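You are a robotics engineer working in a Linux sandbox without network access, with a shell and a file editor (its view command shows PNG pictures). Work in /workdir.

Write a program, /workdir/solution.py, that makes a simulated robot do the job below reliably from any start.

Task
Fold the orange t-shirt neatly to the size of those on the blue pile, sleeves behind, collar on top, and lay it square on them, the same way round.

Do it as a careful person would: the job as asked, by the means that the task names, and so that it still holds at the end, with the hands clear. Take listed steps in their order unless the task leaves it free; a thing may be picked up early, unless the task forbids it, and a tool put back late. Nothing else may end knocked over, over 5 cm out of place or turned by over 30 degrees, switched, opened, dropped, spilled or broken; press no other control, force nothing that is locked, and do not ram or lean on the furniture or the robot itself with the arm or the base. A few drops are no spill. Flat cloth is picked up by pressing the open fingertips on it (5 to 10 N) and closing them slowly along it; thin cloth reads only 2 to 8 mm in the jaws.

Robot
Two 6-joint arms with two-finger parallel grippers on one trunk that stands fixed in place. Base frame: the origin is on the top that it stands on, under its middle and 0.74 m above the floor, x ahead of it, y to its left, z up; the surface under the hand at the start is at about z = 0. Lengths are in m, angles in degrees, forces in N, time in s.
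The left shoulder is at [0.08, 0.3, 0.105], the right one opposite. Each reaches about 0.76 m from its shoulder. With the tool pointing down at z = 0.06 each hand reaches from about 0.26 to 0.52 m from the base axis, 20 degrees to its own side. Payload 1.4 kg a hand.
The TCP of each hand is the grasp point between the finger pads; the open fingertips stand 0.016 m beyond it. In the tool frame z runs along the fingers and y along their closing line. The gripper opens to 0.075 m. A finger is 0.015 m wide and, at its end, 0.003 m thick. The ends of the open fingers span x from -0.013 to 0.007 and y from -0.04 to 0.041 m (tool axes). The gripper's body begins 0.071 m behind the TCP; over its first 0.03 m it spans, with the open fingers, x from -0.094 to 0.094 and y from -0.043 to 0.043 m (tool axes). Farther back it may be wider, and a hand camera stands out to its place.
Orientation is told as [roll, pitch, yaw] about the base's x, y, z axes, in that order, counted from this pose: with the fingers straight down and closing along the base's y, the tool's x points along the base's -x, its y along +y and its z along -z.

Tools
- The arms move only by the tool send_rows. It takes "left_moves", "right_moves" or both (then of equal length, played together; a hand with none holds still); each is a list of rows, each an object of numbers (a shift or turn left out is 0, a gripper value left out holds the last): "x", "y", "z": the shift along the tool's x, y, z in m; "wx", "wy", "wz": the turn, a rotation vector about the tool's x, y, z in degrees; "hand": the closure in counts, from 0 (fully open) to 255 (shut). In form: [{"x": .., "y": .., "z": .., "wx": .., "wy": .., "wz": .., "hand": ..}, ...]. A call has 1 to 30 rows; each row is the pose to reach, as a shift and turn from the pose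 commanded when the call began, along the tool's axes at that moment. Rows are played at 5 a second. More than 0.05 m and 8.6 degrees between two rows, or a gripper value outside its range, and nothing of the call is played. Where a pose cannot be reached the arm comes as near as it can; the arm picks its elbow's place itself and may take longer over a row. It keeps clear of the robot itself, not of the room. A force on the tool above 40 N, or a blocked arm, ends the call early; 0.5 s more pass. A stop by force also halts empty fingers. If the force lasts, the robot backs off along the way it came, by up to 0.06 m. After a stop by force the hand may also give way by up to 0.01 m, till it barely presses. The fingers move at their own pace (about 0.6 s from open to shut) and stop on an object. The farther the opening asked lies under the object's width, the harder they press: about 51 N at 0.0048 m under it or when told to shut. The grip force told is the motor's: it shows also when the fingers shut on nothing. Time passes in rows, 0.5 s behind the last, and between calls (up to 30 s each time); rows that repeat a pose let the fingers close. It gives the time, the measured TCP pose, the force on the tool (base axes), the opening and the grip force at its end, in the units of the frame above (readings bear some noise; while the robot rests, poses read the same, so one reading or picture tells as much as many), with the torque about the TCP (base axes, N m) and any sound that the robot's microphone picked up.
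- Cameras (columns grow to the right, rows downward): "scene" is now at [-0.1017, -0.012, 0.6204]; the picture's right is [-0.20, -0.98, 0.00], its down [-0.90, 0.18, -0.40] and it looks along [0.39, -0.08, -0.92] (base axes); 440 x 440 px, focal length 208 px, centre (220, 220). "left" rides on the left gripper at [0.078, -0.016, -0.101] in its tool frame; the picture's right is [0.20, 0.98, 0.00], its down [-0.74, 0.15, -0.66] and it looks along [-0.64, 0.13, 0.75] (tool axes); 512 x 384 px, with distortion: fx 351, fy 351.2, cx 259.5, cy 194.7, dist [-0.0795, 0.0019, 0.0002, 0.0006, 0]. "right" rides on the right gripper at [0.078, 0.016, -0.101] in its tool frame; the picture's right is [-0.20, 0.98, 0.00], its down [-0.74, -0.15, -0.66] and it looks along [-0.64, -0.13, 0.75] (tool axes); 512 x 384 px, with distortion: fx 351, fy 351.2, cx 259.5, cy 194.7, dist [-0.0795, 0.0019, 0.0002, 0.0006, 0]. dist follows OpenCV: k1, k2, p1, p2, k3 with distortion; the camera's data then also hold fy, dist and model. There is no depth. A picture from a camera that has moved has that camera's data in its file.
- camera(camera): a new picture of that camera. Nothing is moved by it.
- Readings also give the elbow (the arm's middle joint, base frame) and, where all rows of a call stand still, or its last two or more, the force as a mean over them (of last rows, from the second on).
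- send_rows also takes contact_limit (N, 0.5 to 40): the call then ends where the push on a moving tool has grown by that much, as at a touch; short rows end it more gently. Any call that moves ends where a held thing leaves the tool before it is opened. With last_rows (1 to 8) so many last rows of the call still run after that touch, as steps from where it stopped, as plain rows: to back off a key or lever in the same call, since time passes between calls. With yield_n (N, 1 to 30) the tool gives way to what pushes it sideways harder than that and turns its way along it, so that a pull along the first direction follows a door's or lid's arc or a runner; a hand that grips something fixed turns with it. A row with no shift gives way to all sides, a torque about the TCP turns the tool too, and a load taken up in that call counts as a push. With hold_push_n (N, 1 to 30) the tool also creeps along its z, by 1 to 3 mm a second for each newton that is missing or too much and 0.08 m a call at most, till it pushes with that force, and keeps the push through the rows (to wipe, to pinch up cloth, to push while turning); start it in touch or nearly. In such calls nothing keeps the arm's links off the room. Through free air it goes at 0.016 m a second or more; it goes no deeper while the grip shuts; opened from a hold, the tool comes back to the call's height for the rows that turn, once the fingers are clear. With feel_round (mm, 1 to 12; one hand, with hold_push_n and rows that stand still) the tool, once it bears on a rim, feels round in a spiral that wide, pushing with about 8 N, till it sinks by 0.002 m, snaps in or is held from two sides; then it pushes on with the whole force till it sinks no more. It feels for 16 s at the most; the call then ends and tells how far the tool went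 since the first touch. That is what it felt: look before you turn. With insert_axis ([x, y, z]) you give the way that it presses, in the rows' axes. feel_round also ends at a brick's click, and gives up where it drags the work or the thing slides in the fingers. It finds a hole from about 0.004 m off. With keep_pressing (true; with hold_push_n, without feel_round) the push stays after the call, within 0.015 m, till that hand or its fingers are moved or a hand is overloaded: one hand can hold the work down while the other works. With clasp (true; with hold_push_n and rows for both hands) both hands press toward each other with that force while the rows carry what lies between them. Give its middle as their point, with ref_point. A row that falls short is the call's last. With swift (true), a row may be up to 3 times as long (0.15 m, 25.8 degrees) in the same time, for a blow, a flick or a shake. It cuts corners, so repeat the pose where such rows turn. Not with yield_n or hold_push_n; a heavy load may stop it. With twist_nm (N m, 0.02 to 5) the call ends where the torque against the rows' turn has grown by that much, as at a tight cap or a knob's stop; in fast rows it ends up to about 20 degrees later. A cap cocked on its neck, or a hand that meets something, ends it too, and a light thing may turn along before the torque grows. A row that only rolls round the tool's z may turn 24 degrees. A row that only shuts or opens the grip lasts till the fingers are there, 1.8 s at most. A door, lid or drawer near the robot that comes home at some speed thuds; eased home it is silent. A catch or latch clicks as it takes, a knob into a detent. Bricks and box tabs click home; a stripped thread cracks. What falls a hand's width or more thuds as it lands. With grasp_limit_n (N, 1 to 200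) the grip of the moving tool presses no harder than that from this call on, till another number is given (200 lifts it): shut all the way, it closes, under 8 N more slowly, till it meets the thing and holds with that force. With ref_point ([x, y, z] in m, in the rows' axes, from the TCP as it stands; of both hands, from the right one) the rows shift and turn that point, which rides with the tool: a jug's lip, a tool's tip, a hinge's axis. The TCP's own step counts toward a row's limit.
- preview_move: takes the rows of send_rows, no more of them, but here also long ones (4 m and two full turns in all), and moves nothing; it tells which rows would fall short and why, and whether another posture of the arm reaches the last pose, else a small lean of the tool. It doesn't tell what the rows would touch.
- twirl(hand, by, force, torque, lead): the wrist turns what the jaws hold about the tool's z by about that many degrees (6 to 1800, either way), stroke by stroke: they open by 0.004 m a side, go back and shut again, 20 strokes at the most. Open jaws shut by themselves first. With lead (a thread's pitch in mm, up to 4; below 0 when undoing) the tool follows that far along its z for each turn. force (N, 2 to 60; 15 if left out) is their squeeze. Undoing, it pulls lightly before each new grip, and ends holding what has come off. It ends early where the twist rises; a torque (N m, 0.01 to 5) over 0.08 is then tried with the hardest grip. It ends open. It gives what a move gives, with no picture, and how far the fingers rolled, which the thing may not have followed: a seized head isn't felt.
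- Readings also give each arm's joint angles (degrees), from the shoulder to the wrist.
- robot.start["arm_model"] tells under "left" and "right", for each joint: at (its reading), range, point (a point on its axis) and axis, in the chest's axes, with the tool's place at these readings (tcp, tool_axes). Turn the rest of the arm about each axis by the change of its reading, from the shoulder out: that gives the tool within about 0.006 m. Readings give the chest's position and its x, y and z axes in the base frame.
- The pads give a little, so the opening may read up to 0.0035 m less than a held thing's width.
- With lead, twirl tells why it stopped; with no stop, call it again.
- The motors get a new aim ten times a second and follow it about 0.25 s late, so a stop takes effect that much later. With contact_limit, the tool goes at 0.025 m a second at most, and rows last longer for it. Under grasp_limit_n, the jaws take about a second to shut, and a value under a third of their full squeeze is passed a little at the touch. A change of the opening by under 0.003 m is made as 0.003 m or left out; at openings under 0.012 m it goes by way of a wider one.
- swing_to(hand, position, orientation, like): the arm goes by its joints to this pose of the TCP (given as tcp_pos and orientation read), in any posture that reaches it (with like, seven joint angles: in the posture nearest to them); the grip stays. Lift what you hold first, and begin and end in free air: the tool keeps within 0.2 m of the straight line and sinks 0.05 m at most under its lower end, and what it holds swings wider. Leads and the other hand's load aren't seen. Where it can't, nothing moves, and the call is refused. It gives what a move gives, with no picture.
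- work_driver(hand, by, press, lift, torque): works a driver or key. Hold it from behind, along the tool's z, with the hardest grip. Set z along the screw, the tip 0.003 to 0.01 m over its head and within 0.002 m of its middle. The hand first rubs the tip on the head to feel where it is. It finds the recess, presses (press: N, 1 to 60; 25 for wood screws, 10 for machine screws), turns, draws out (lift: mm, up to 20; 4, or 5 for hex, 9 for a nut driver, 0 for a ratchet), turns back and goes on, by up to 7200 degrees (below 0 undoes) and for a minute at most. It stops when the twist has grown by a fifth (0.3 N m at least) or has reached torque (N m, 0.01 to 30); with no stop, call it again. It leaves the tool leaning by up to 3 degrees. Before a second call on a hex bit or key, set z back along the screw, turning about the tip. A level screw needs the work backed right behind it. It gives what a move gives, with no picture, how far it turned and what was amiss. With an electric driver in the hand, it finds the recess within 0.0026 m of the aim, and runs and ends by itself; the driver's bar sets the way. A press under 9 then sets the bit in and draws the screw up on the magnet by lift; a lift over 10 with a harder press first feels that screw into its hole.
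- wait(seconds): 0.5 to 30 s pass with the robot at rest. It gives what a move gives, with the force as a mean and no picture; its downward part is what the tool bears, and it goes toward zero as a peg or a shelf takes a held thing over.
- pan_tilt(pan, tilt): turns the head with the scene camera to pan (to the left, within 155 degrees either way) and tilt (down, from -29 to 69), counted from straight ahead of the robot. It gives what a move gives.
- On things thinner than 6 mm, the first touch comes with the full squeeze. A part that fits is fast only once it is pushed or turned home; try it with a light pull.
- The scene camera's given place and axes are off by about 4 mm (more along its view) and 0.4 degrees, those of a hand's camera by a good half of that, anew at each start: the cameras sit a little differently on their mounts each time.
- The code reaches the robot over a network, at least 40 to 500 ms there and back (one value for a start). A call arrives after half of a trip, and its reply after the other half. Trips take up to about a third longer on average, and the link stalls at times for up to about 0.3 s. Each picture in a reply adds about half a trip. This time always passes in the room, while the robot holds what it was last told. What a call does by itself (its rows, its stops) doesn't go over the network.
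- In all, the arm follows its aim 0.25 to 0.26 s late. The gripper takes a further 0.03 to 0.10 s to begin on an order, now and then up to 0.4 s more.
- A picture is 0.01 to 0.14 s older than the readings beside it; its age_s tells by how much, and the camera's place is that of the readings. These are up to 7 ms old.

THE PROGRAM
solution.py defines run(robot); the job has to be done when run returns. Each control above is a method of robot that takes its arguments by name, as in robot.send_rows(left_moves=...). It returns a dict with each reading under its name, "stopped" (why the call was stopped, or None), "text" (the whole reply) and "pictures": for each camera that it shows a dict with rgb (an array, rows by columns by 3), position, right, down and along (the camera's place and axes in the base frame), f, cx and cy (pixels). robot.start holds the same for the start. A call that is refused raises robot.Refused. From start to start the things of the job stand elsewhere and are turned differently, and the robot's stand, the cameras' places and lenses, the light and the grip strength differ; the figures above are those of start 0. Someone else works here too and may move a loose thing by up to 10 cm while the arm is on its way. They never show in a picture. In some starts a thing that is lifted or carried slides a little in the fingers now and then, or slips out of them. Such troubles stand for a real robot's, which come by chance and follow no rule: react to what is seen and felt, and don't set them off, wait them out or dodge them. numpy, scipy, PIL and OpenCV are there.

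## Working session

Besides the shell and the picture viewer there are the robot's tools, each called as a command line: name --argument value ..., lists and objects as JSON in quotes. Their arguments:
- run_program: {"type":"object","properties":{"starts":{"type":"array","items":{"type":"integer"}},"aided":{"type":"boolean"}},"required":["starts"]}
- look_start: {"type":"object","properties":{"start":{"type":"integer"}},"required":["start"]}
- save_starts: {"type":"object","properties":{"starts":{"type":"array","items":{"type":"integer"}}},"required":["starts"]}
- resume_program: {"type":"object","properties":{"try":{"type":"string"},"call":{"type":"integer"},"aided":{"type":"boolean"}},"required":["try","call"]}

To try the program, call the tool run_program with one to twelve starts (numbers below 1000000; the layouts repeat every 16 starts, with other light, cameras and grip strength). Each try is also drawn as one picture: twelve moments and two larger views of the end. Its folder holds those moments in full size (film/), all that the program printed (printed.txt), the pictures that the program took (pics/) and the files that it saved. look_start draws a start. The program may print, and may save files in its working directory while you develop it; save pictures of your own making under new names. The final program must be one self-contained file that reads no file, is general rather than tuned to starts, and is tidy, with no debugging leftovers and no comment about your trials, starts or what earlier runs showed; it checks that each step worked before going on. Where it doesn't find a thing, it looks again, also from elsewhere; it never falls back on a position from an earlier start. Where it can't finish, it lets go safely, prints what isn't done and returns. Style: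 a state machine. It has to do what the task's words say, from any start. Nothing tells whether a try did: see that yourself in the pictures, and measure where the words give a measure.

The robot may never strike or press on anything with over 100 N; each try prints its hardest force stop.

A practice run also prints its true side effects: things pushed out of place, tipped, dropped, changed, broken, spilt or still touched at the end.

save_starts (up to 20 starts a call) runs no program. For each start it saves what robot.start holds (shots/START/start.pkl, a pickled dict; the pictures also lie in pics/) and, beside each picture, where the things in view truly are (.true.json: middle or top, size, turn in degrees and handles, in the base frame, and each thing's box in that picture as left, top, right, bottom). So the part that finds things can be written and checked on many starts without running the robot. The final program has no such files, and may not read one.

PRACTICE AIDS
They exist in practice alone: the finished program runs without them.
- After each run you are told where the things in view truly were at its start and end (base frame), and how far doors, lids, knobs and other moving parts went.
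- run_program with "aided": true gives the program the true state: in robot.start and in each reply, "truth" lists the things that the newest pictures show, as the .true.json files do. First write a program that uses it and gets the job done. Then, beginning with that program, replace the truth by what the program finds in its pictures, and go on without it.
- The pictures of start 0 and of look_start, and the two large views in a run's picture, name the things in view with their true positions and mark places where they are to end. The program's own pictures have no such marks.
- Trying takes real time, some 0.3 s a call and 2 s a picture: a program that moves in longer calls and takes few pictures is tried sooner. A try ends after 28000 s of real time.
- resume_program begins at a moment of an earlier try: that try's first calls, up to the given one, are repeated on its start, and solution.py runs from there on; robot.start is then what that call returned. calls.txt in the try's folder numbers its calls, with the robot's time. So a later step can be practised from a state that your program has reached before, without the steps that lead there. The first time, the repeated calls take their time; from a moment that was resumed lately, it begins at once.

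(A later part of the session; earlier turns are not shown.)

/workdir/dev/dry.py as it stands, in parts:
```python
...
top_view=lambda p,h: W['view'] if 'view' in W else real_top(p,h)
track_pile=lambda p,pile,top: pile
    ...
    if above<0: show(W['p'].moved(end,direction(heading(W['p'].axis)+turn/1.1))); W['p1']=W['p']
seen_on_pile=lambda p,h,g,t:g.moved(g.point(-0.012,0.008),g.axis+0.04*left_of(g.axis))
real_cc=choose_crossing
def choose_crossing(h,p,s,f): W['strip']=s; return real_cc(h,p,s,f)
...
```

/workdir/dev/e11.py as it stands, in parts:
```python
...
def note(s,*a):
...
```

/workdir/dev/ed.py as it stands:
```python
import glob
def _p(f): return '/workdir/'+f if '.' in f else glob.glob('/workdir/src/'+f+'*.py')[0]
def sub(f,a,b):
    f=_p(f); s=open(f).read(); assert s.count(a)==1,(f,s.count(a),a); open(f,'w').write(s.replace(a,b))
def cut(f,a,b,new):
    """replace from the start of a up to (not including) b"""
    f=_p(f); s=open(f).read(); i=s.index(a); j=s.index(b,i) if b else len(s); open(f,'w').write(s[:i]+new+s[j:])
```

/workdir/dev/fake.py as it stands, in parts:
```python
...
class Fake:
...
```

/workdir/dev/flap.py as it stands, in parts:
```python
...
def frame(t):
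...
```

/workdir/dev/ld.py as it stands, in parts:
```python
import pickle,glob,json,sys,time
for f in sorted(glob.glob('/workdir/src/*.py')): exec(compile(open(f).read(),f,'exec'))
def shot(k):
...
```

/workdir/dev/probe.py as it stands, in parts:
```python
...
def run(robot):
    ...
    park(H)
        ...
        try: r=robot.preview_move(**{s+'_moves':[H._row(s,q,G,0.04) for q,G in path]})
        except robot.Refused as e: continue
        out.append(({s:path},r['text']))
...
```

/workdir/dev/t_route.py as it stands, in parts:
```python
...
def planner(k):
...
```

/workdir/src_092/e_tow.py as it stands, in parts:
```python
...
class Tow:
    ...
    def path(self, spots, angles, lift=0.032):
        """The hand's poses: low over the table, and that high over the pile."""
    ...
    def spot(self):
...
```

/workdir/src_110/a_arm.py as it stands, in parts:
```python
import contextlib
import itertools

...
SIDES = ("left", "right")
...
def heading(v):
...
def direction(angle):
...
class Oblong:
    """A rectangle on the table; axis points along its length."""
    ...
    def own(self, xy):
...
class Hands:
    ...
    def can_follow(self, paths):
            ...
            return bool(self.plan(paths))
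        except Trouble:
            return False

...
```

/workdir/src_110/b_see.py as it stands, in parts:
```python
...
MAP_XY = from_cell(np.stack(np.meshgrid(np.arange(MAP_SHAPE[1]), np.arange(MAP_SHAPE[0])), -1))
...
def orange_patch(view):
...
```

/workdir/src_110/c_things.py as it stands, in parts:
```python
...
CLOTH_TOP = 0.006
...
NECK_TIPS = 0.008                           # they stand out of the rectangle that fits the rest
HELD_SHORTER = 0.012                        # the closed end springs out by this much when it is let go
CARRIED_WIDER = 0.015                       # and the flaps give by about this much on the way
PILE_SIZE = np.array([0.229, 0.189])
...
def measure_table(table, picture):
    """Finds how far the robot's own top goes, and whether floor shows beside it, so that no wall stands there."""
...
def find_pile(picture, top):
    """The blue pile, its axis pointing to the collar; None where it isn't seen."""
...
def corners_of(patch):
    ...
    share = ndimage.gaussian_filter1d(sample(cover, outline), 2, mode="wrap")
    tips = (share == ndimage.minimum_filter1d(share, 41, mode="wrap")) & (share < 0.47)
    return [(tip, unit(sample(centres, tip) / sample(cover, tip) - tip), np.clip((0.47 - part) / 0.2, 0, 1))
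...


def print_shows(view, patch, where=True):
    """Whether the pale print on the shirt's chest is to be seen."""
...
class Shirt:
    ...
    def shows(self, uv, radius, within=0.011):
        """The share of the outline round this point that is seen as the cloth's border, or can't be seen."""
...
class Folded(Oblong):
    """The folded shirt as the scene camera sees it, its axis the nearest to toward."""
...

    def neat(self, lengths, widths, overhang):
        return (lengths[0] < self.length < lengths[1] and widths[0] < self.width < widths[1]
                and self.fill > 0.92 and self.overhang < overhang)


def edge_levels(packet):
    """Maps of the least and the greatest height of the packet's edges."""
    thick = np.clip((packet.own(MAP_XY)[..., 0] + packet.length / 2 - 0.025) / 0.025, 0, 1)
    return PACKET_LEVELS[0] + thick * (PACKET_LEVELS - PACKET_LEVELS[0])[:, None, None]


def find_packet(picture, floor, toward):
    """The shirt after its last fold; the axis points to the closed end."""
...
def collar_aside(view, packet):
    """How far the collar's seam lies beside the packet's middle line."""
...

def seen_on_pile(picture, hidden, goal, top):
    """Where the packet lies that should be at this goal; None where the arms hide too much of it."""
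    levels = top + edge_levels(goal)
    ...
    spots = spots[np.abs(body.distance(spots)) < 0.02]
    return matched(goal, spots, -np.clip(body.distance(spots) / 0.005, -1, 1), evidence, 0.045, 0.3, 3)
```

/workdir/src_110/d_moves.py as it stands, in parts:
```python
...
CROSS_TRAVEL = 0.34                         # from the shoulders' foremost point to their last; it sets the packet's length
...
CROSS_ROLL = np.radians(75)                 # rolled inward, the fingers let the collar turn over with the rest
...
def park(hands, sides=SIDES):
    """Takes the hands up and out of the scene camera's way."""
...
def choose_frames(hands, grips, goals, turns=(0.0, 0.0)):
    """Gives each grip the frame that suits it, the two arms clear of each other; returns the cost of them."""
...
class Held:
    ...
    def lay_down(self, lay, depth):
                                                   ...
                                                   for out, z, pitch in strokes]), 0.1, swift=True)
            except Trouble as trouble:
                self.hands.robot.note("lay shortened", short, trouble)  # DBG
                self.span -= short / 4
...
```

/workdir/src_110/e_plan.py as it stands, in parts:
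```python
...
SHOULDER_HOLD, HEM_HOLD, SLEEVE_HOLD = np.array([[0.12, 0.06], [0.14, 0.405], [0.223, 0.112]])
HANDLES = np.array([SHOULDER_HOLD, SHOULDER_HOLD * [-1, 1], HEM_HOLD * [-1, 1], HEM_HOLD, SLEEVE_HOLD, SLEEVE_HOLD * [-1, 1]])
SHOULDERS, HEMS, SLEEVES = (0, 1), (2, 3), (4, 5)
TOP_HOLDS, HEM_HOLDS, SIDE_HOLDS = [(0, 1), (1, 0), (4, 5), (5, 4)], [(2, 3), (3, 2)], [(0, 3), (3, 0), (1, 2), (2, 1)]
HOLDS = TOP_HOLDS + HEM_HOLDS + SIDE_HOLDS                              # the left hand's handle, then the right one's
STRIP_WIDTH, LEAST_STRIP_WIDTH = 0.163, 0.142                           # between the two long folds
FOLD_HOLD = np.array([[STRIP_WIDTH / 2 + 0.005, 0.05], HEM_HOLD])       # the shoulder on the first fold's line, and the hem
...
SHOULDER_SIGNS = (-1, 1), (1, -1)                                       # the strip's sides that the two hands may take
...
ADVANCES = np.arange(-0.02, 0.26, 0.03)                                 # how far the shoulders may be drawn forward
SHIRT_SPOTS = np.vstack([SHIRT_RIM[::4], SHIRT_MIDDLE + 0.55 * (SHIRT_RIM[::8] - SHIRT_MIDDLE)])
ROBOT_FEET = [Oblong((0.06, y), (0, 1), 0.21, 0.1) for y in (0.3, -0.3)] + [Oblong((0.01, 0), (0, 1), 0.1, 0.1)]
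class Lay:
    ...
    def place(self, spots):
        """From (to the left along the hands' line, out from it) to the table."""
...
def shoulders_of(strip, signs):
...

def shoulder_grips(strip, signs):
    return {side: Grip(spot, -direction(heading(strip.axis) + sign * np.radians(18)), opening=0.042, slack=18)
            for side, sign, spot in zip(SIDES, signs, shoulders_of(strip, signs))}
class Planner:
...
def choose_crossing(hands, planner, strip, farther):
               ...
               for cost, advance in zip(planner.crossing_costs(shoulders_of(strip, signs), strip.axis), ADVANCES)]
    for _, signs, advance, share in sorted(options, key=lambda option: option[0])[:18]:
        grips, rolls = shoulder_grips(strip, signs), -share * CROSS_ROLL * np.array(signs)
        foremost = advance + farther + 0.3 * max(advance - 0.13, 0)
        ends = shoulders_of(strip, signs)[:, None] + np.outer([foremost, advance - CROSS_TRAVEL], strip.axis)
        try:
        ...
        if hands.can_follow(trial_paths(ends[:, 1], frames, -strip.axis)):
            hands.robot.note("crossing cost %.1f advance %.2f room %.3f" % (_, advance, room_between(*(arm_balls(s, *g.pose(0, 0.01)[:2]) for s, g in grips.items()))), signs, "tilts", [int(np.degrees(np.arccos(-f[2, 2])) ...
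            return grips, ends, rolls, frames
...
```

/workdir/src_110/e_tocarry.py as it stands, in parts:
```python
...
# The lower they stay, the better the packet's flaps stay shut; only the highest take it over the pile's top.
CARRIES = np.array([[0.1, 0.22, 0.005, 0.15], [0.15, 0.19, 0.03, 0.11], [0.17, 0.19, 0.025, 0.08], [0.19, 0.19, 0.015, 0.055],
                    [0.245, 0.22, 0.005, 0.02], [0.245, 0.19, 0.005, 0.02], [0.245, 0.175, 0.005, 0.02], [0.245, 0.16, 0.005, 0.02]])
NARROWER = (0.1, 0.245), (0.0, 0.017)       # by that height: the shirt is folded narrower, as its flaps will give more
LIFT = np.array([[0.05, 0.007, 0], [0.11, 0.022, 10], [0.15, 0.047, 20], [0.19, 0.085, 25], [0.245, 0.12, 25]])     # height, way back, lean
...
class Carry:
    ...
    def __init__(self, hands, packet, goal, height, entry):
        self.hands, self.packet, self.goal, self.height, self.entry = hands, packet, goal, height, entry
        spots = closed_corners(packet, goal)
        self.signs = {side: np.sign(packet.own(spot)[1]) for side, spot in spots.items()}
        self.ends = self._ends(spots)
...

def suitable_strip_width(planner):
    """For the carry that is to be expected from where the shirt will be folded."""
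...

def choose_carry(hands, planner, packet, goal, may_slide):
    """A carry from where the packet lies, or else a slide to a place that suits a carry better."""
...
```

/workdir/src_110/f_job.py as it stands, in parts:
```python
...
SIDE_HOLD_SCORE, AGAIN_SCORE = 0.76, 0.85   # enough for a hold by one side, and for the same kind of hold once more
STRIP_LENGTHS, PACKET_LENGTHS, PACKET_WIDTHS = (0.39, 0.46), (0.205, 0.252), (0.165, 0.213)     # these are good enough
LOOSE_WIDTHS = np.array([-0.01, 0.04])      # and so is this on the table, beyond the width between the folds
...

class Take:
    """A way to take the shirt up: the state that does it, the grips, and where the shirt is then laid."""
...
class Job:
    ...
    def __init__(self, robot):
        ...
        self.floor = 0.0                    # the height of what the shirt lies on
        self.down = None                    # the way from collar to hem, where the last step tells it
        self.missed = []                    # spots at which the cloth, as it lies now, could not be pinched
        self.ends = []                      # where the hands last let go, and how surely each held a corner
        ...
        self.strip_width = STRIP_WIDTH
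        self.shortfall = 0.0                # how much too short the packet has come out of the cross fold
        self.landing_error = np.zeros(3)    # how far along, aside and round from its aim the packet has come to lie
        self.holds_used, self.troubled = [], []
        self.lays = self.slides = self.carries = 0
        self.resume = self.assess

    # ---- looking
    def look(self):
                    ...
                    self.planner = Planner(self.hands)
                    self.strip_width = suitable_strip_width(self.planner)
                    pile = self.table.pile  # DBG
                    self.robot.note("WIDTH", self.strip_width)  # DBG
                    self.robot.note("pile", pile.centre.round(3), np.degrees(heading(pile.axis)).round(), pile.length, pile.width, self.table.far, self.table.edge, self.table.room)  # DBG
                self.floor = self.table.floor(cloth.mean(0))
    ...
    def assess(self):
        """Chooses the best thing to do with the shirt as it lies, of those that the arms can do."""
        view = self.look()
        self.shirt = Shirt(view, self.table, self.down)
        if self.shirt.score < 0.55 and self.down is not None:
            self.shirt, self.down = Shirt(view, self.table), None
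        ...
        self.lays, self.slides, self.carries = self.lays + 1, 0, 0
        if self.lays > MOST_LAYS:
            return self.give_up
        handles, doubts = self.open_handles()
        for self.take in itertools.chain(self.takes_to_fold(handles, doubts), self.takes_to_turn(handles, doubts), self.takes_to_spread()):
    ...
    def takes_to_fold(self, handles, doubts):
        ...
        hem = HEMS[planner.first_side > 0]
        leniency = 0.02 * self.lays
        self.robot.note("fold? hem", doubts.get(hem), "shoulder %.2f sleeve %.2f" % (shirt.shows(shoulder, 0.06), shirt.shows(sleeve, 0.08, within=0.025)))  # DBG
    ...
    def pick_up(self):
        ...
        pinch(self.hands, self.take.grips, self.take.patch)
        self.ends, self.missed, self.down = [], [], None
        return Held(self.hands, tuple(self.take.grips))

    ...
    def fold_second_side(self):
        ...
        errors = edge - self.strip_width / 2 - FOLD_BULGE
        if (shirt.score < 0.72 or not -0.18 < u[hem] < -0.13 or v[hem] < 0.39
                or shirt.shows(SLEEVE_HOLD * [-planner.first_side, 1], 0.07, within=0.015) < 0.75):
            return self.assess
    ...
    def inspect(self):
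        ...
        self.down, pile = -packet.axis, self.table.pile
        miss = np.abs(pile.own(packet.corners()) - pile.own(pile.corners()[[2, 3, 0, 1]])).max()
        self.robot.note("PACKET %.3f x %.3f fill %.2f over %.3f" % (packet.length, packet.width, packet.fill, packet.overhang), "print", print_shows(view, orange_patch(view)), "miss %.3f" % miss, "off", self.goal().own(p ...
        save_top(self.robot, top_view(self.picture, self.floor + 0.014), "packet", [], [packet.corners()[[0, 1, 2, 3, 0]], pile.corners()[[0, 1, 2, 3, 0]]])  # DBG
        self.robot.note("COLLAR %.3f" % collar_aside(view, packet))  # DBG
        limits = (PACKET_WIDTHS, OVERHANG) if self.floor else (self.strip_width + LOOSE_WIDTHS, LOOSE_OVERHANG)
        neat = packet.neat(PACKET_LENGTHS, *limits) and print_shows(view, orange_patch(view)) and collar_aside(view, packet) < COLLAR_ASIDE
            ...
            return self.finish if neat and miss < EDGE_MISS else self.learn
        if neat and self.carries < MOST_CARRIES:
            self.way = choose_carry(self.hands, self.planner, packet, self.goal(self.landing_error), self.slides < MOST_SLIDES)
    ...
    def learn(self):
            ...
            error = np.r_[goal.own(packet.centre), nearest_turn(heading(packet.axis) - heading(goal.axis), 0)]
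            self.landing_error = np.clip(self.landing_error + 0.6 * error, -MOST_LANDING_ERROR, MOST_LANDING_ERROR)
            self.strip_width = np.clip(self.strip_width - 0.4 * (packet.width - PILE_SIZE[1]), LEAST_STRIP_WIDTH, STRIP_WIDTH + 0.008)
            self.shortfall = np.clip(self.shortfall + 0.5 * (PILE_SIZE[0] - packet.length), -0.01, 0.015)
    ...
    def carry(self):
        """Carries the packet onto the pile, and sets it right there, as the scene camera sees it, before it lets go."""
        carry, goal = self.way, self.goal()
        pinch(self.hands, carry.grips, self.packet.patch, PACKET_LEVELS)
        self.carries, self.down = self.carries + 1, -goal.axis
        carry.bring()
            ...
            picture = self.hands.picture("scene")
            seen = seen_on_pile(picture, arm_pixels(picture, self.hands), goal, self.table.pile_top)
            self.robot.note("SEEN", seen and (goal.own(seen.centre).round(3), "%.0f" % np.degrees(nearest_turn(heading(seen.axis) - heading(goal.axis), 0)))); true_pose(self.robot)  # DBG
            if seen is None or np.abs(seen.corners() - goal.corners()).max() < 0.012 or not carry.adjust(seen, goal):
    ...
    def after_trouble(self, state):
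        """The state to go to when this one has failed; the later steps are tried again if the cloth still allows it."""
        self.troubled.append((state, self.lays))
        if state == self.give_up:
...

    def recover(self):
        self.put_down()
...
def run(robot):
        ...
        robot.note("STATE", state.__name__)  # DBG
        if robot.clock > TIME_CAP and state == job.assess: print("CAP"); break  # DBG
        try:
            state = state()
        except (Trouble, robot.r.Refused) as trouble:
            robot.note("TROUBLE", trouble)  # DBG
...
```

```bash
cd /workdir && cat > /tmp/e.py <<'E'
exec(open('/workdir/dev/ed.py').read())
# --- first fold acceptance
sub('f_job','''        if (shirt.score < 0.72 or not -0.18 < u[hem] < -0.13 or v[hem] < 0.39
                or shirt.shows(SLEEVE_HOLD * [-planner.first_side, 1], 0.07, within=0.015) < 0.75):''',
'''        if (shirt.score < 0.68 or not -0.18 < u[hem] < -0.13 or v[hem] < 0.39 or u[sleeve] > -0.222
                or shirt.shows(SLEEVE_HOLD * [-planner.first_side, 1], 0.07, within=0.028) < 0.75):''')
# --- no narrower strips
sub('e_plan','STRIP_WIDTH, LEAST_STRIP_WIDTH = 0.163, 0.142                           #','STRIP_WIDTH, STRIP_WIDTHS = 0.163, (0.156, 0.171)                       #')
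sub('f_job','''                    self.strip_width = suitable_strip_width(self.planner)
''','')
sub('f_job','''                    self.robot.note("WIDTH", self.strip_width)  # DBG
''','')
cut('e_tocarry','def suitable_strip_width','def choose_carry','')
cut('e_tocarry','NARROWER =','LIFT =','')
cut('e_tocarry','CARRIES = np','LIFT =','''CARRIES = np.array([[0.1, 0.22, 0.005, 0.15], [0.15, 0.19, 0.03, 0.11], [0.17, 0.19, 0.025, 0.08], [0.19, 0.19, 0.015, 0.055],
                    [0.245, 0.22, 0.005, 0.02], [0.245, 0.19, 0.005, 0.02], [0.245, 0.175, 0.005, 0.02]])
''')
sub('e_tocarry','''        self.hands, self.packet, self.goal, self.height, self.entry = hands, packet, goal, height, entry
''','''        self.hands, self.packet, self.goal, self.height, self.entry = hands, packet, goal, height, entry
        self.hangs_free = height == CARRIES[-1, 0]
''')
sub('e_tocarry','''        except Trouble as trouble:
            hands.robot.note("no carry", k and side, place.centre.round(3), np.degrees(heading(place.axis)).round(), CARRIES[how], trouble)''','''        except Trouble:
            hands.robot.note("no carry", k and side, place.centre.round(3), np.degrees(heading(place.axis)).round(), CARRIES[how], sys.exception())''')
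sub('d_moves','''            except Trouble as trouble:
                self.hands.robot.note("lay shortened", short, trouble)''','''            except Trouble:
                self.hands.robot.note("lay shortened", short, sys.exception())''')
# --- crossing: grips nearer to the sides as a last resort
sub('e_plan','''    for _, signs, advance, share in sorted(options, key=lambda option: option[0])[:18]:
        grips, rolls = shoulder_grips(strip, signs), -share * CROSS_ROLL * np.array(signs)
        foremost = advance + farther + 0.3 * max(advance - 0.13, 0)
        ends = shoulders_of(strip, signs)[:, None] + np.outer([foremost, advance - CROSS_TRAVEL], strip.axis)''',
'''    for wider, (_, signs, advance, share) in itertools.product((0, 0.007, 0.014), sorted(options, key=lambda option: option[0])[:18]):
        taken = Oblong(strip.centre, strip.axis, strip.length, strip.width + wider)
        grips, rolls = shoulder_grips(taken, signs), -share * CROSS_ROLL * np.array(signs)
        foremost = advance + farther + 0.3 * max(advance - 0.13, 0)
        ends = shoulders_of(taken, signs)[:, None] + np.outer([foremost, advance - CROSS_TRAVEL], strip.axis)''')
sub('e_plan','"crossing cost %.1f advance %.2f room %.3f" % (_, advance,','"crossing wider %.3f cost %.1f advance %.2f room %.3f" % (wider, _, advance,')
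# --- seeing
sub('c_things','''    tips = (share == ndimage.minimum_filter1d(share, 41, mode="wrap")) & (share < 0.47)''','''    tips = (share == ndimage.minimum_filter1d(share, 41, mode="wrap")) & (share <= max(0.47, share.min()))''')
sub('c_things','''def seen_on_pile(picture, hidden, goal, top):
    """Where the packet lies that should be at this goal; None where the arms hide too much of it."""''','''def seen_on_pile(picture, hidden, goal, top, most_turn):
    """Where the packet lies that should be at this goal; None where the arms hide too much of it."""''')
sub('c_things','evidence, 0.045, 0.3, 3)','evidence, 0.045, most_turn, 3)')
sub('c_things','''    def neat(self, lengths, widths, overhang):
        return (lengths[0] < self.length < lengths[1] and widths[0] < self.width < widths[1]
                and self.fill > 0.92 and self.overhang < overhang)
''','''    def neat(self, lengths, widths, overhang):
        return (lengths[0] < self.length < lengths[1] and widths[0] < self.width < widths[1]
                and self.fill > 0.92 and self.overhang < overhang)

    def misfit(self, pile):
        """How far its edges, and its rounded corners, lie from those of the pile at the most."""
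        spans = np.percentile(pile.own(MAP_XY[self.patch]), [0.5, 99.5], axis=0) + [[0, 0], [NECK_TIPS, 0]]
        corners = pile.own(self.corners()) - pile.own(pile.corners()[[2, 3, 0, 1]])
        return max(np.abs(np.abs(spans) - PILE_SIZE / 2).max(), np.abs(corners).max() - CORNER_ROUNDING)
''')
sub('c_things','''HELD_SHORTER =''','''CORNER_ROUNDING = 0.005                     # and the corners stay inside it
HELD_SHORTER =''')
# --- job
cut('f_job','STRIP_LENGTHS, PACKET_LENGTHS','class Take','''STRIP_LENGTHS, PACKET_LENGTHS = (0.39, 0.46), (0.205, 0.252)        # on the table, these are good enough
LOOSE_WIDTHS, LOOSE_OVERHANG = np.array([-0.01, 0.04]), 0.028       # the widths beyond that between the folds
CURLED_LENGTH = 0.215                       # a shorter packet may have its collar curled back
TOLERANCE, OVERHANG = 0.024, 0.018          # on the pile: from its size and edges, and what may show beyond the outline
FIRST_MARGIN = 0.004                        # a first result that keeps these only just is done once more
COLLAR_ASIDE = 0.03                         # from the packet's middle
MOST_LANDING_ERROR = np.array([0.02, 0.02, 0.08])
MOST_SLIDES, MOST_CARRIES, MOST_ADJUSTMENTS, MOST_TROUBLES = 3, 3, 3, 14
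TIME_ALLOWED, ROUND_TIME = 1850, 350        # in s: till the last fold is begun, and from a heap to that


''')
sub('f_job','''        self.shortfall = 0.0                # how much too short the packet has come out of the cross fold''','''        self.shortfall = 0.003              # how much longer the packet is folded, as it comes to lie shorter''')
sub('f_job','''        self.holds_used, self.troubled = [], []
        self.lays = self.slides = self.carries = 0
        self.resume = self.assess
''','''        self.margin = FIRST_MARGIN
        self.holds_used = []                # since the last first fold
        self.troubled = []                  # the states that have failed since the shirt was last taken up
        self.lays = self.slides = self.carries = 0
        self.resume = self.assess

    def time_left(self):
        return TIME_ALLOWED - self.hands.reading["clock"]
''')
sub('f_job','''        """Chooses the best thing to do with the shirt as it lies, of those that the arms can do."""
        view = self.look()''','''        """Chooses the best thing to do with the shirt as it lies, of those that the arms can do."""
        if self.time_left() < 0:
            return self.give_up
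        view = self.look()''')
sub('f_job','''        if self.lays > MOST_LAYS:
            return self.give_up
''','')
sub('f_job','leniency = 0.02 * self.lays','leniency = 0.02 * min(self.lays, 20)')
sub('f_job','''        self.ends, self.missed, self.down = [], [], None
''','''        self.ends, self.missed, self.troubled, self.down = [], [], [], None
''')
sub('f_job','''        view = self.look()
        strip = Folded(''','''        self.look()
        view = top_view(self.picture, CLOTH_TOP)  # DBG
        strip = Folded(''')
sub('f_job','''        view = self.look()
        packet = find_packet(self.picture, 0.0''','''        self.look()
        view = top_view(self.picture, CLOTH_TOP)  # DBG
        packet = find_packet(self.picture, 0.0''')
sub('f_job','''        miss = np.abs(pile.own(packet.corners()) - pile.own(pile.corners()[[2, 3, 0, 1]])).max()
''','''        miss = packet.misfit(pile)  # DBG
''')
cut('f_job','        limits = (PACKET_WIDTHS','        if neat and self.carries','''        right_side_up = print_shows(view, orange_patch(view)) and collar_aside(view, packet) < COLLAR_ASIDE
        if self.floor:
            margin = self.margin * (self.time_left() > 2 * ROUND_TIME)
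            neat = packet.neat(*(PILE_SIZE[:, None] + [margin - TOLERANCE, TOLERANCE - margin]), OVERHANG - margin)
            return self.finish if right_side_up and neat and packet.misfit(pile) < TOLERANCE - margin else self.learn
        neat = packet.neat(PACKET_LENGTHS, self.strip_width + LOOSE_WIDTHS, LOOSE_OVERHANG)
''')
sub('f_job','if neat and self.carries < MOST_CARRIES','if right_side_up and neat and self.carries < MOST_CARRIES')
sub('f_job','self.landing_error + 0.6 * error,','self.landing_error + [0.6, 0.6, 0.3] * error,')
sub('f_job','LEAST_STRIP_WIDTH, STRIP_WIDTH + 0.008)','*STRIP_WIDTHS)')
sub('f_job','''        self.down = None
        return self.assess if self.lays < MOST_LAYS - LAYS_PER_ROUND else self.give_up''','''        self.down, self.margin, self.lays = None, 0.0, 0
        return self.assess if self.time_left() > ROUND_TIME else self.give_up''')
sub('f_job','''        carry, goal = self.way, self.goal()
''','''        carry, goal = self.way, self.goal()
        most_turn = 0.0 if carry.hangs_free else 0.3        # hanging free widens the collar end, which looks like a turn
''')
sub('f_job','goal, self.table.pile_top)\n','goal, self.table.pile_top, most_turn)\n')
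cut('f_job','        self.troubled.append((state, self.lays))','    def recover','''        self.troubled.append(state)
        if state == self.give_up:
            return None
        if state != self.recover:
            again = {self.fold_second_side: state, self.fold_across: state, self.smooth: self.inspect,
                     self.slide: self.inspect, self.carry: self.inspect, self.inspect: self.inspect}
            self.resume = again.get(state, self.assess) if self.troubled.count(state) < 3 else self.assess
        return self.recover if len(self.troubled) < MOST_TROUBLES and self.time_left() > 0 else self.give_up

''')
sub('dev/dry.py','seen_on_pile=lambda p,h,g,t:','seen_on_pile=lambda p,h,g,t,m:')
E
python3 /tmp/e.py && cat > dev/t_stuck.py <<'E'
import re
exec(open('/workdir/dev/ld.py').read())
sys.path.insert(0,'/workdir/dev'); from fake import Fake
def job(run,n,st):
    f=Fake(st%16); notes=[]; f.note=lambda *a:notes.append(' '.join(map(str,a)))
    J=Job(f); pics=sorted(glob.glob('/workdir/runs/%s_start%d/cam*.pkl'%(run,st)))
    p0=pickle.load(open(pics[0],'rb'))['pic']; measure_table(J.table,p0); J.table.pile=find_pile(p0,0.042)
    pic=pickle.load(open('/workdir/runs/%s_start%d/cam%03d.pkl'%(run,st,n),'rb'))['pic']; J.table.pile=track_pile(pic,J.table.pile,0.042)
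    park(J.hands); return J,Planner(J.hands),pic,notes
def one(a):
    kind,run,st,n,ang=a; t0=time.time(); J,P,pic,notes=job(run,n,st)
    try:
        if kind=='x': choose_crossing(J.hands,P,Folded(pic,[0.008],direction(np.radians(ang))),0.006)
        else:
            J.packet=find_packet(pic,0,direction(np.radians(ang))); choose_carry(J.hands,P,J.packet,J.goal(),True)
    except Trouble as e: notes.append('TROUBLE %s'%e)
    print(a,'%.0fs'%(time.time()-t0),notes[-1][:170],flush=True)
if __name__=='__main__':
    import multiprocessing as mp
    with mp.Pool(2) as p: p.map(one,[('c','109',248,147,-89),('c','109',248,342,-91),('x','110',296,216,-108),('x','110',296,431,-112),('c','110',280,171,-90),('c','110',280,295,-90)],1)
E
timeout 170 python3 dev/t_stuck.py
```

```text
('c', '109', 248, 342, -91) 37s CARRY left [0.3  0.16] -26.0 z [0.245 0.175 0.005 0.02 ] cost 6.3 (carry 6.3, as is 6.4) tilts [40, 7] tries 5
('c', '109', 248, 147, -89) 40s CARRY left [0.32 0.14] -26.0 z [0.245 0.175 0.005 0.02 ] cost 6.3 (carry 6.3, as is 6.3) tilts [40, 9] tries 6
('x', '110', 296, 216, -108) 17s crossing wider 0.007 cost 3.1 advance 0.13 room 0.032 (-1, 1) tilts [40, 5, 28, 29] rolls [75, -77] q6 [-37, 27, -22, 113]
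('x', '110', 296, 431, -112) 20s TROUBLE the hands cannot fold the strip where it lies
('c', '110', 280, 171, -90) 27s CARRY left [0.28 0.18] -22.0 z [0.245 0.19  0.005 0.02 ] cost 6.3 (carry 6.3, as is 6.5) tilts [40, 7] tries 2
('c', '110', 280, 295, -90) 39s CARRY left [0.28 0.16] -28.0 z [0.245 0.175 0.005 0.02 ] cost 6.5 (carry 6.5, as is 28.1) tilts [40, 9] tries 5
```

```bash
cd /workdir && cat > /tmp/t.py <<'E'
src=open('/workdir/dev/t_stuck.py').read().split("def one(a)")[0]; exec(src)
J,P,pic,notes=job('110',431,296); strip=Folded(pic,[0.008],direction(np.radians(-112))); print(strip.centre,strip.width)
for signs in SHOULDER_SIGNS: print(signs,P.crossing_costs(shoulders_of(strip,signs),strip.axis).round(1))
signs=(-1,1)
for wider,slack,back in [(0,18,0),(0.014,18,0),(0,33,0),(0.007,33,0),(0,45,0),(0.007,18,0.015),(0.007,18,-0.01)]:
    t=Oblong(strip.centre,strip.axis,strip.length-2*back,strip.width+wider); g=shoulder_grips(t,signs)
    for x in g.values(): x.slack=slack
    try: c=choose_frames(J.hands,g,dict(zip(SIDES,shoulders_of(t,signs)-0.2*t.axis)),-CROSS_ROLL*np.array(signs)); print(wider,slack,back,'%.1f'%c,[int(np.degrees(np.arccos(-x.frame[2,2]))) for x in g.values()],[x.spot.round(3) for x in g.values()])
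    except Trouble as e: print(wider,slack,back,e,[x.spot.round(3) for x in g.values()])
try: choose_crossing(J.hands,P,strip,0.006)
except Trouble: pass
import collections; print(collections.Counter(' '.join(n.split()[5:]) for n in notes))
E
timeout 100 python3 /tmp/t.py
```

```text
[0.27400518 0.22918905] 0.17303891419383402
(-1, 1) [24.  22.9 19.8  3.3  2.9  2.9  4.1  5.5  6.9  8.2]
(1, -1) [45.2 44.4 40.5 26.  26.  25.7 27.  28.4 29.8 31.1]
0 18 0 the hands would be in each other's way [array([0.151, 0.099]), array([0.273, 0.065])]
0.014 18 0 the hands would be in each other's way [array([0.144, 0.102]), array([0.28 , 0.062])]
0 33 0 the hands would be in each other's way [array([0.151, 0.099]), array([0.273, 0.065])]
0.007 33 0 2.1 [6, 3] [array([0.147, 0.1  ]), array([0.276, 0.063])]
0 45 0 1.7 [36, 3] [array([0.151, 0.099]), array([0.273, 0.065])]
0.007 18 0.015 1.8 [3, 7] [array([0.153, 0.114]), array([0.282, 0.077])]
0.007 18 -0.01 the right hand cannot pinch at [0.273 0.054] [array([0.144, 0.091]), array([0.273, 0.054])]
Counter({"the hands would be in each other's way": 54})
```

```bash
cd /workdir && cat > /tmp/e.py <<'E'
exec(open('/workdir/dev/ed.py').read())
sub('e_plan','def shoulder_grips(strip, signs):','def shoulder_grips(strip, signs, slack=18):')
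sub('e_plan','opening=0.042, slack=18)','opening=0.042, slack=slack)')
sub('e_plan','''    for wider, (_, signs, advance, share) in itertools.product((0, 0.007, 0.014), sorted(options, key=lambda option: option[0])[:18]):''',
'''    options = sorted(options, key=lambda option: option[0])[:18]
    for (wider, slack), (_, signs, advance, share) in itertools.product(CROSS_LATITUDES, options):''')
sub('e_plan','shoulder_grips(taken, signs), -share','shoulder_grips(taken, signs, slack), -share')
sub('e_plan','''SHIRT_SPOTS =''','''CROSS_LATITUDES = (0, 18), (0.007, 33), (0.007, 45)                     # crowded hands grip farther apart, and more askew
SHIRT_SPOTS =''')
sub('a_arm','import contextlib\n','''"""Folds the orange t-shirt and lays it on the blue pile.

The job is a state machine (class Job):

    assess <-> spread, turn_over       the shirt is hung up and laid down till it lies flat, face up
    fold_first_side, fold_second_side  both sides go onto its back, with their sleeves
    fold_across, smooth                the shoulders go back over the hem, which brings the collar on top
    inspect <-> slide, carry           the folded shirt (the packet) is measured and taken to the pile
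    finish, or learn -> assess         it is measured there, and folded anew if it doesn't lie well

A step that fails leads to recover, and from there back into the job or to give_up.
Lengths are in m and angles in radians, unless they are handed to np.radians.
"""
import contextlib
''')
E
python3 /tmp/e.py; cat > dev/clean.py <<'E'
import glob,ast,sys,re
s=''.join(open(f).read() for f in sorted(glob.glob('/workdir/src/*.py')))
s=''.join(l for l in s.splitlines(True) if not l.rstrip().endswith('# DBG')).replace('robot.r.Refused','robot.Refused')
assert 'DBG' not in s and '.note(' not in s and 'TIME_CAP' not in s
t=ast.parse(s); out=sys.argv[1] if len(sys.argv)>1 else '/tmp/clean.py'; open(out,'w').write(s)
loads={n.id for n in ast.walk(t) if isinstance(n,ast.Name) and isinstance(n.ctx,ast.Load)}|{n.attr for n in ast.walk(t) if isinstance(n,ast.Attribute) and isinstance(n.ctx,ast.Load)}
top=set()
for n in t.body:
    if isinstance(n,ast.Assign): top|={x.id for tg in n.targets for x in ast.walk(tg) if isinstance(x,ast.Name)}
    if isinstance(n,(ast.FunctionDef,ast.ClassDef)): top.add(n.name)
    if isinstance(n,(ast.Import,ast.ImportFrom)): top|={(a.asname or a.name) for a in n.names}
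print('unused top',sorted(top-loads))
print('unused methods/attrs',sorted({n.name for n in ast.walk(t) if isinstance(n,ast.FunctionDef)}-loads),sorted({n.attr for n in ast.walk(t) if isinstance(n,ast.Attribute) and isinstance(n.ctx,ast.Store)}-loads))
import builtins
for f in ast.walk(t):
    if isinstance(f,ast.FunctionDef):
        st={n.id for n in ast.walk(f) if isinstance(n,ast.Name) and isinstance(n.ctx,ast.Store)}|{a.arg for g in ast.walk(f) if isinstance(g,(ast.FunctionDef,ast.Lambda)) for a in g.args.args}|{g.name for g in ast.walk(f) if isinstance(g,(ast.FunctionDef,ast.ExceptHandler)) and g is not f and g.name}
        ld={n.id for n in ast.walk(f) if isinstance(n,ast.Name) and isinstance(n.ctx,ast.Load)}
        if st-ld-{'_','self'}: print('unused in',f.name,st-ld-{'_','self'})
        if ld-st-top-set(dir(builtins)): print('free in',f.name,ld-st-top-set(dir(builtins)))
L=s.split('\n'); print(len(L),'lines; longer than 120/130/140:',*[sum(len(l)>k for l in L) for k in (120,130,140)])
E
python3 dev/clean.py; python3 -c "import black" 2>&1 | tail -1; python3 -c "import pyflakes" 2>&1 | tail -1; awk 'length>120 {print FILENAME":"FNR": "$0}' src/*.py | grep -v '# DBG' | cut -c5- | cut -c1-200 | wc -l
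```

```text
unused top ['SLEEVES', 'run']
unused methods/attrs ['__getitem__', 'run'] []
unused in is_blue {'g'}
free in misfit {'neck', 'cloth', 'angle'}
1876 lines; longer than 120/130/140: 82 29 7
ModuleNotFoundError: No module named 'black'
ModuleNotFoundError: No module named 'pyflakes'
82
```

```bash
cd /workdir && sed -i 's/^SHOULDERS, HEMS, SLEEVES = (0, 1), (2, 3), (4, 5)/SHOULDERS, HEMS = (0, 1), (2, 3)                                        # the other two are the sleeves/' src/e_plan.py && sed -i '/^def is_blue/,+1s/    r, g, b = /    r, _, b = /' src/b_see.py && (nohup python3 dev/dry.py 8:5 13:5 11:2 0:4 9:1 12:6 15:3 2:7 > /tmp/dry.txt 2>&1 &) ; sleep 3; python3 dev/clean.py /tmp/before.py | tail -1; awk 'length>120 {print substr(FILENAME,5,3)":"FNR":"$0}' src/*.py | grep -v '# DBG'
```

```text
1876 lines; longer than 120/130/140: 82 29 7
a_a:145:    return np.concatenate([gripper, np.stack([wrist + 0.065 * back, wrist - 0.072 * link, elbow, upper_arm, *forearm], -2)], -2)
a_a:157:    gaps = [distance_to_segment(hand, at(ARM_BASE[side], SHOULDER[1]), elbow) - 0.052, distance_to_segment(hand, *HEAD_POST) - 0.039]
a_a:179:        return self.point(np.array([[0.5], [0.5], [-0.5], [-0.5]]) * self.length, np.array([[0.5], [-0.5], [-0.5], [0.5]]) * self.width)
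a_a:198:        return np.minimum.reduce([self.far - xy[..., 0], self.edge["left"] - xy[..., 1], self.edge["right"] + xy[..., 1]])
b_s:127:        scores = (sample(evidence, places) * signs).mean(-1) - reluctance * np.linalg.norm(changes * [1, 1, 0.08], axis=1)
c_t:12:PACKET_LEVELS = np.array([0.008, 0.022])    # the folded shirt's edges lie between these heights; the collar at the lower one
c_t:28:    return cv2.fillPoly(np.zeros(MAP_SHAPE, np.uint8), [np.round(8 * to_cell(polygon)).astype(np.int32)], 1, shift=3) > 0
c_t:49:    alike = bright & np.select([~clipped[..., 0], ~clipped[..., 1]], [tint[..., 0] < 0.075, tint[..., 1] < 0.05], ~clipped[..., 2])
c_t:66:    return Oblong(along.mean() * axis + across.mean() * left_of(axis), axis, np.ptp(along) / 0.97, np.ptp(across) / 0.97)
c_t:150:        angles = np.radians(np.arange(0, 360, 4)) if expected is None else heading(expected) + np.radians(np.arange(-15, 16, 3))
c_t:234:    collar = matched(packet.moved(packet.point(0.02 - packet.length / 2, 0), packet.axis), arc, 1, seams, 0.04, 0.2, 0.3)
c_t:246:    body = Oblong(((NECK_TIPS - HELD_SHORTER) / 2, 0), (1, 0), goal.length - NECK_TIPS - HELD_SHORTER, goal.width + CARRIED_WIDER)
d_m:11:CROSS_TRAVEL = 0.34                         # from the shoulders' foremost point to their last; it sets the packet's length
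d_m:31:    sides = [side for side in sides if side in hands.adrift or np.linalg.norm(hands.tip(side) - PARKED[side][0]) > 0.002]
d_m:53:        return at(self.spot, self.floor + z) - closing * (closing[..., :2] @ self.inward)[..., None] * self.border * opening / 2
d_m:59:        """Moves inward where the outer finger would stand off the table or at the pile; on the pile, well inside its top."""
d_m:71:            np.linspace(-self.slack, self.slack, 2 * int(np.ceil(self.slack / 15)) + 1), self.flips, np.arange(-50, 51, 5)))
d_m:83:        costs = 2 * tilt ** 2 + 0.3 * np.abs(tilt) + 0.6 * np.abs(twist) + 0.02 * roll ** 4 + 0.4 * excess + 0.5 * excess ** 2
d_m:121:            shift_grips(hands, waiting, [grip.spot + 0.009 * grip.inward * (grip.border and not grip.thick) for grip in waiting.values()])
d_m:123:            shift_grips(hands, grips, [sighted(hands, side, grip.spot, patch, grip.floor + np.array(levels)) for side, grip in grips.items()])
d_m:130:                      + [grip.pose(0, z) for z in (press[side] + 0.0015, press[side] + 0.003, max(press[side], 0) + 0.006, 0.022)]
d_m:146:        if hands.can_follow({side: [grip.pose(grip.opening, 0.015), grip.pose(grip.opening, 2 * PRESS_Z), grip.pose(0, 2 * PRESS_Z)]
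d_m:155:        hands.follow({side: [grip.pose(grip.opening, z) for z in (0.03, 0.015, 0.005, depth, depth)] for side, grip in grips.items()})
d_m:158:        hands.follow({side: [grip.pose(grip.opening, z) for z in (0.03, 0.02, 0.012, 0.006, depth, depth)] for side, grip in grips.items()})
d_m:197:    return {side: [(at(goal - back * way, z), frames[side], 0.02) for back, z in ((0.05, 0.13), (0.025, 0.085), (0, 0.04))]
d_m:224:            for share, up in [(0, 0.003)] + [(share, 0) for share in np.linspace(0, 1, 7)] + [(1, 0), (1, 0.02), (1, 0.05)]]
d_m:279:                 ((self.middle + middle) / 2, 0.75 * depth, (self.slant + station[2]) / 2, -45), station], 0.07, swift=True)
e_p:7:HANDLES = np.array([SHOULDER_HOLD, SHOULDER_HOLD * [-1, 1], HEM_HOLD * [-1, 1], HEM_HOLD, SLEEVE_HOLD, SLEEVE_HOLD * [-1, 1]])
e_p:12:FOLD_HOLD = np.array([[STRIP_WIDTH / 2 + 0.005, 0.05], HEM_HOLD])       # the shoulder on the first fold's line, and the hem
e_p:14:FOLD_BULGE = np.array([0.002, 0.009])                                   # that fold's edge beyond its line at shoulder and hem
e_p:15:STRIP_BITE = np.array([0.045, 0.021])                                   # from the strip's end and side to a shoulder's grip
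e_p:19:CROSS_LATITUDES = (0, 18), (0.007, 33), (0.007, 45)                     # crowded hands grip farther apart, and more askew
e_p:63:    return np.array([strip.point(strip.length / 2 - STRIP_BITE[0], sign * (strip.width / 2 - STRIP_BITE[1])) for sign in signs])
e_p:82:            awkward = BARRED * (self.clear < 0.03) + 10 * np.maximum(0, 0.06 - self.clear) + 40 * np.maximum(0, 0.1 - MAP_XY[..., 0])
e_p:84:            self.pinching[side] = self.reach[side] + awkward + BARRED * (self.inside < 0) + 20 * np.maximum(0, 0.04 - self.inside)
e_p:101:        """Costs by how far the tool has to lean to get down at each place: turned any way, and turned as suits it best."""
e_p:111:        costs[:, near] = np.minimum(BARRED, [0.8 * (lean[:, 0] ** 2 + lean[:, 1:].min(-1) ** 2), 1.6 * lean.min(-1) ** 2])
e_p:124:            end, top = np.moveaxis(self.lays.place(np.array([[sign * span / 2, 0], [sign * span / 2, depth + SWING_OUT]])), 1, 0)
e_p:125:            stretch = np.hypot(np.linalg.norm(top - ARM_BASE[side], axis=-1) - SHOULDER[0], depth + HANG_CLEAR - SHOULDER[1])
e_p:143:            spots = np.array([[along * min(used, 0.55 - 0.7 * out), out] for along in np.linspace(-0.54, 0.54, 7) for out in (0, 0.1, 0.2, 0.3)])
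e_p:147:            costs += 0.7 * np.minimum(3, self.pair_cost(*np.moveaxis(self.lays.place(np.array([[used / 2, 0], [-used / 2, 0]])), 1, 0)))
e_p:161:        costs += 40 * np.maximum(0, POST_MARGIN - np.linalg.norm(shoulders_of(strips, (1, -1)) - HEAD_POST[0, :2], axis=-1).min(0))
e_p:162:        costs += np.min([self.crossing_costs(shoulders_of(strips, signs), strips.axis) for signs in SHOULDER_SIGNS], (0, 1))
e_p:164:            self._crowding(strips.moved(middle[k] + shift, strips.axis[k])) for shift in (0.015 * strips.axis[k], [-0.015, 0])]))]
e_p:182:                         + sum(sample(self.landing[side], goal) + 25 * np.maximum(0, 0.19 - np.linalg.norm(goal - ARM_BASE[side], axis=-1))
e_p:185:                         + 40 * np.maximum(0, 0.05 - np.minimum(sample(self.clear, corners), sample(self.inside, corners)).min(0)))
e_p:195:            onward.append([self.pair_cost(handles[left], handles[right]) + BARRED * (hold in TOP_HOLDS and (left, right) not in HEM_HOLDS)
e_p:207:    """The best cross fold that the arms can do: grips, each hand's foremost and last point, its roll, its last frame."""
e_t:6:# The hands' height, how far before their places they come into line, and from where to where behind them the cloth is low.
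e_t:8:CARRIES = np.array([[0.1, 0.22, 0.005, 0.15], [0.15, 0.19, 0.03, 0.11], [0.17, 0.19, 0.025, 0.08], [0.19, 0.19, 0.015, 0.055],
e_t:10:LIFT = np.array([[0.05, 0.007, 0], [0.11, 0.022, 10], [0.15, 0.047, 20], [0.19, 0.085, 25], [0.245, 0.12, 25]])     # height, way back, lean
e_t:23:        return {side: body.point(body.length / 2 - CARRY_BITE[0], way * sign * (body.width / 2 - CARRY_BITE[1])) for side, sign in SIGN.items()}
e_t:25:    return spots(packet, min((1, -1), key=lambda way: max(np.linalg.norm(spot - ARM_BASE[side]) for side, spot in spots(goal, way).items())))
e_t:32:    return start.moved(start.centre + t * (end.centre - start.centre), direction(heading(start.axis) + t[..., 0] * turn))
e_t:47:    hanging = np.array([lines.point(-back, across) for back in (nearest, 0.85 * trail) for across in (-0.09, -0.03, 0.03, 0.09)])
e_t:49:    costs = 1.5 * np.linalg.norm(steps, axis=-1).sum(0) + 25 * (height - CARRIES[0, 0]) + 10 * max(0, 0.24 - trail - entry)
e_t:63:    costs = 1 + 2 * np.linalg.norm(places.centre - packet.centre, axis=-1) + 0.3 * nearest_turn(heading(places.axis) - heading(packet.axis), 0) ** 2
e_t:64:    costs += 60 * np.maximum(0, 0.025 - sample(planner.clear, rim)).max((0, 1)) + 40 * np.maximum(0, 0.015 - sample(planner.inside, rim)).max((0, 1))
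e_t:94:        cost = choose_frames(self.hands, self.grips, self.ends, nearest_turn(heading(self.goal.axis) - heading(self.packet.axis), 0))
e_t:96:        rows = self.hands.plan({side: [grip.pose(grip.opening, 0.12), grip.pose(grip.opening, 3 * PRESS_Z), grip.pose(0, 3 * PRESS_Z)]
e_t:108:        return [(hand_line(self.ends, self.goal.axis, back), self.hands.table.pile_top + z, lean) for z, back, lean in rows]
e_t:115:        stations += [(last.moved(centre, axis), self.height, lean) for centre, axis in zip(way.centre[1:], way.axis[1:])]
e_t:123:            turn = turned(at(left_of(line.axis), 0), np.radians(lean)) @ turned(UPRIGHT, heading(line.axis) - heading(self._line(0).axis))
e_t:124:            lowest = self.hands.table.pile_top + LANDING[-1, 0] + np.interp(np.linalg.norm(spot - ARM_BASE[side]), *FAR_RAISE)
e_t:158:        hands.plan({side: [self.grip.pose(0.07, z) for z in (0.12, 0.01)] + brushing(self.grip, place.centre, self.turn, 0.0)})
e_t:165:    places = packet.moved(np.vstack([packet.centre, np.c_[x, y]]), np.vstack([packet.axis, direction(heading(goal.axis) + turn)]))
f_j:116:        for self.take in itertools.chain(self.takes_to_fold(handles, doubts), self.takes_to_turn(handles, doubts), self.takes_to_spread()):
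f_j:124:        """Grips for the shoulders, hem corners and sleeves, and how much it tells against each that it doesn't lie open."""
f_j:132:                covered = (sample(shirt.depth, spots) > 0.012) & (self.table.inside(spots) > 0.01) & (sample(self.planner.clear, spots) > 0.035)
f_j:139:                doubt = max(100 * (min(astray) - 0.04), 8 * (0.5 - hem_open)) if k in HEMS else 100 * (min(astray) - 0.06)
f_j:152:            grips = planner.by_hand([Grip(shirt.point(shoulder), shirt.across, opening=0.04, slack=15, border=False), handles[hem]])
f_j:163:                costs[hold] = to_go + self.planner.pair_cost(*(handles[k].spot for k in hold)) + sum(doubts[k] for k in hold)
f_j:169:                yield Take(self.turn_over, {side: handles[k] for side, k in zip(SIDES, hold)}, self.planner.best_lay[hold],
f_j:178:        grips = [Grip(spot, inward, opening, floor=self.table.floor(spot) + rise) for spot, inward in zip(tips + bite * inwards, inwards)]
f_j:193:            yield Take(self.spread, {side: grips[k] for side, k in picks}, self.planner.usual_lay, None if heaped else patch,
f_j:210:        self.ends = [(lay.ends(held.span)[side], trust * (0.95 if wide else 0.55)) for side, trust in zip(held.sides, self.take.trusts)]
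f_j:235:        fold_over(self.hands, lay.way(hold, [-self.planner.first_side, 0]), {hem_hand: HEM_HOLD[0] - self.strip_width / 2 - 0.004})
f_j:322:            self.way = choose_carry(self.hands, self.planner, packet, self.goal(self.landing_error), self.slides < MOST_SLIDES)
f_j:328:        """The packet has not come to lie well enough on the pile: the next one is folded and aimed to make up for it."""
f_j:332:            self.landing_error = np.clip(self.landing_error + [0.6, 0.6, 0.3] * error, -MOST_LANDING_ERROR, MOST_LANDING_ERROR)
f_j:349:        most_turn = 0.0 if carry.hangs_free else 0.3        # hanging free widens the collar end, which looks like a turn
f_j:400:                hands.follow({side: [(at(spot, self.table.floor(spot) + 0.025), None, None)] for side, spot in spots.items()})
```

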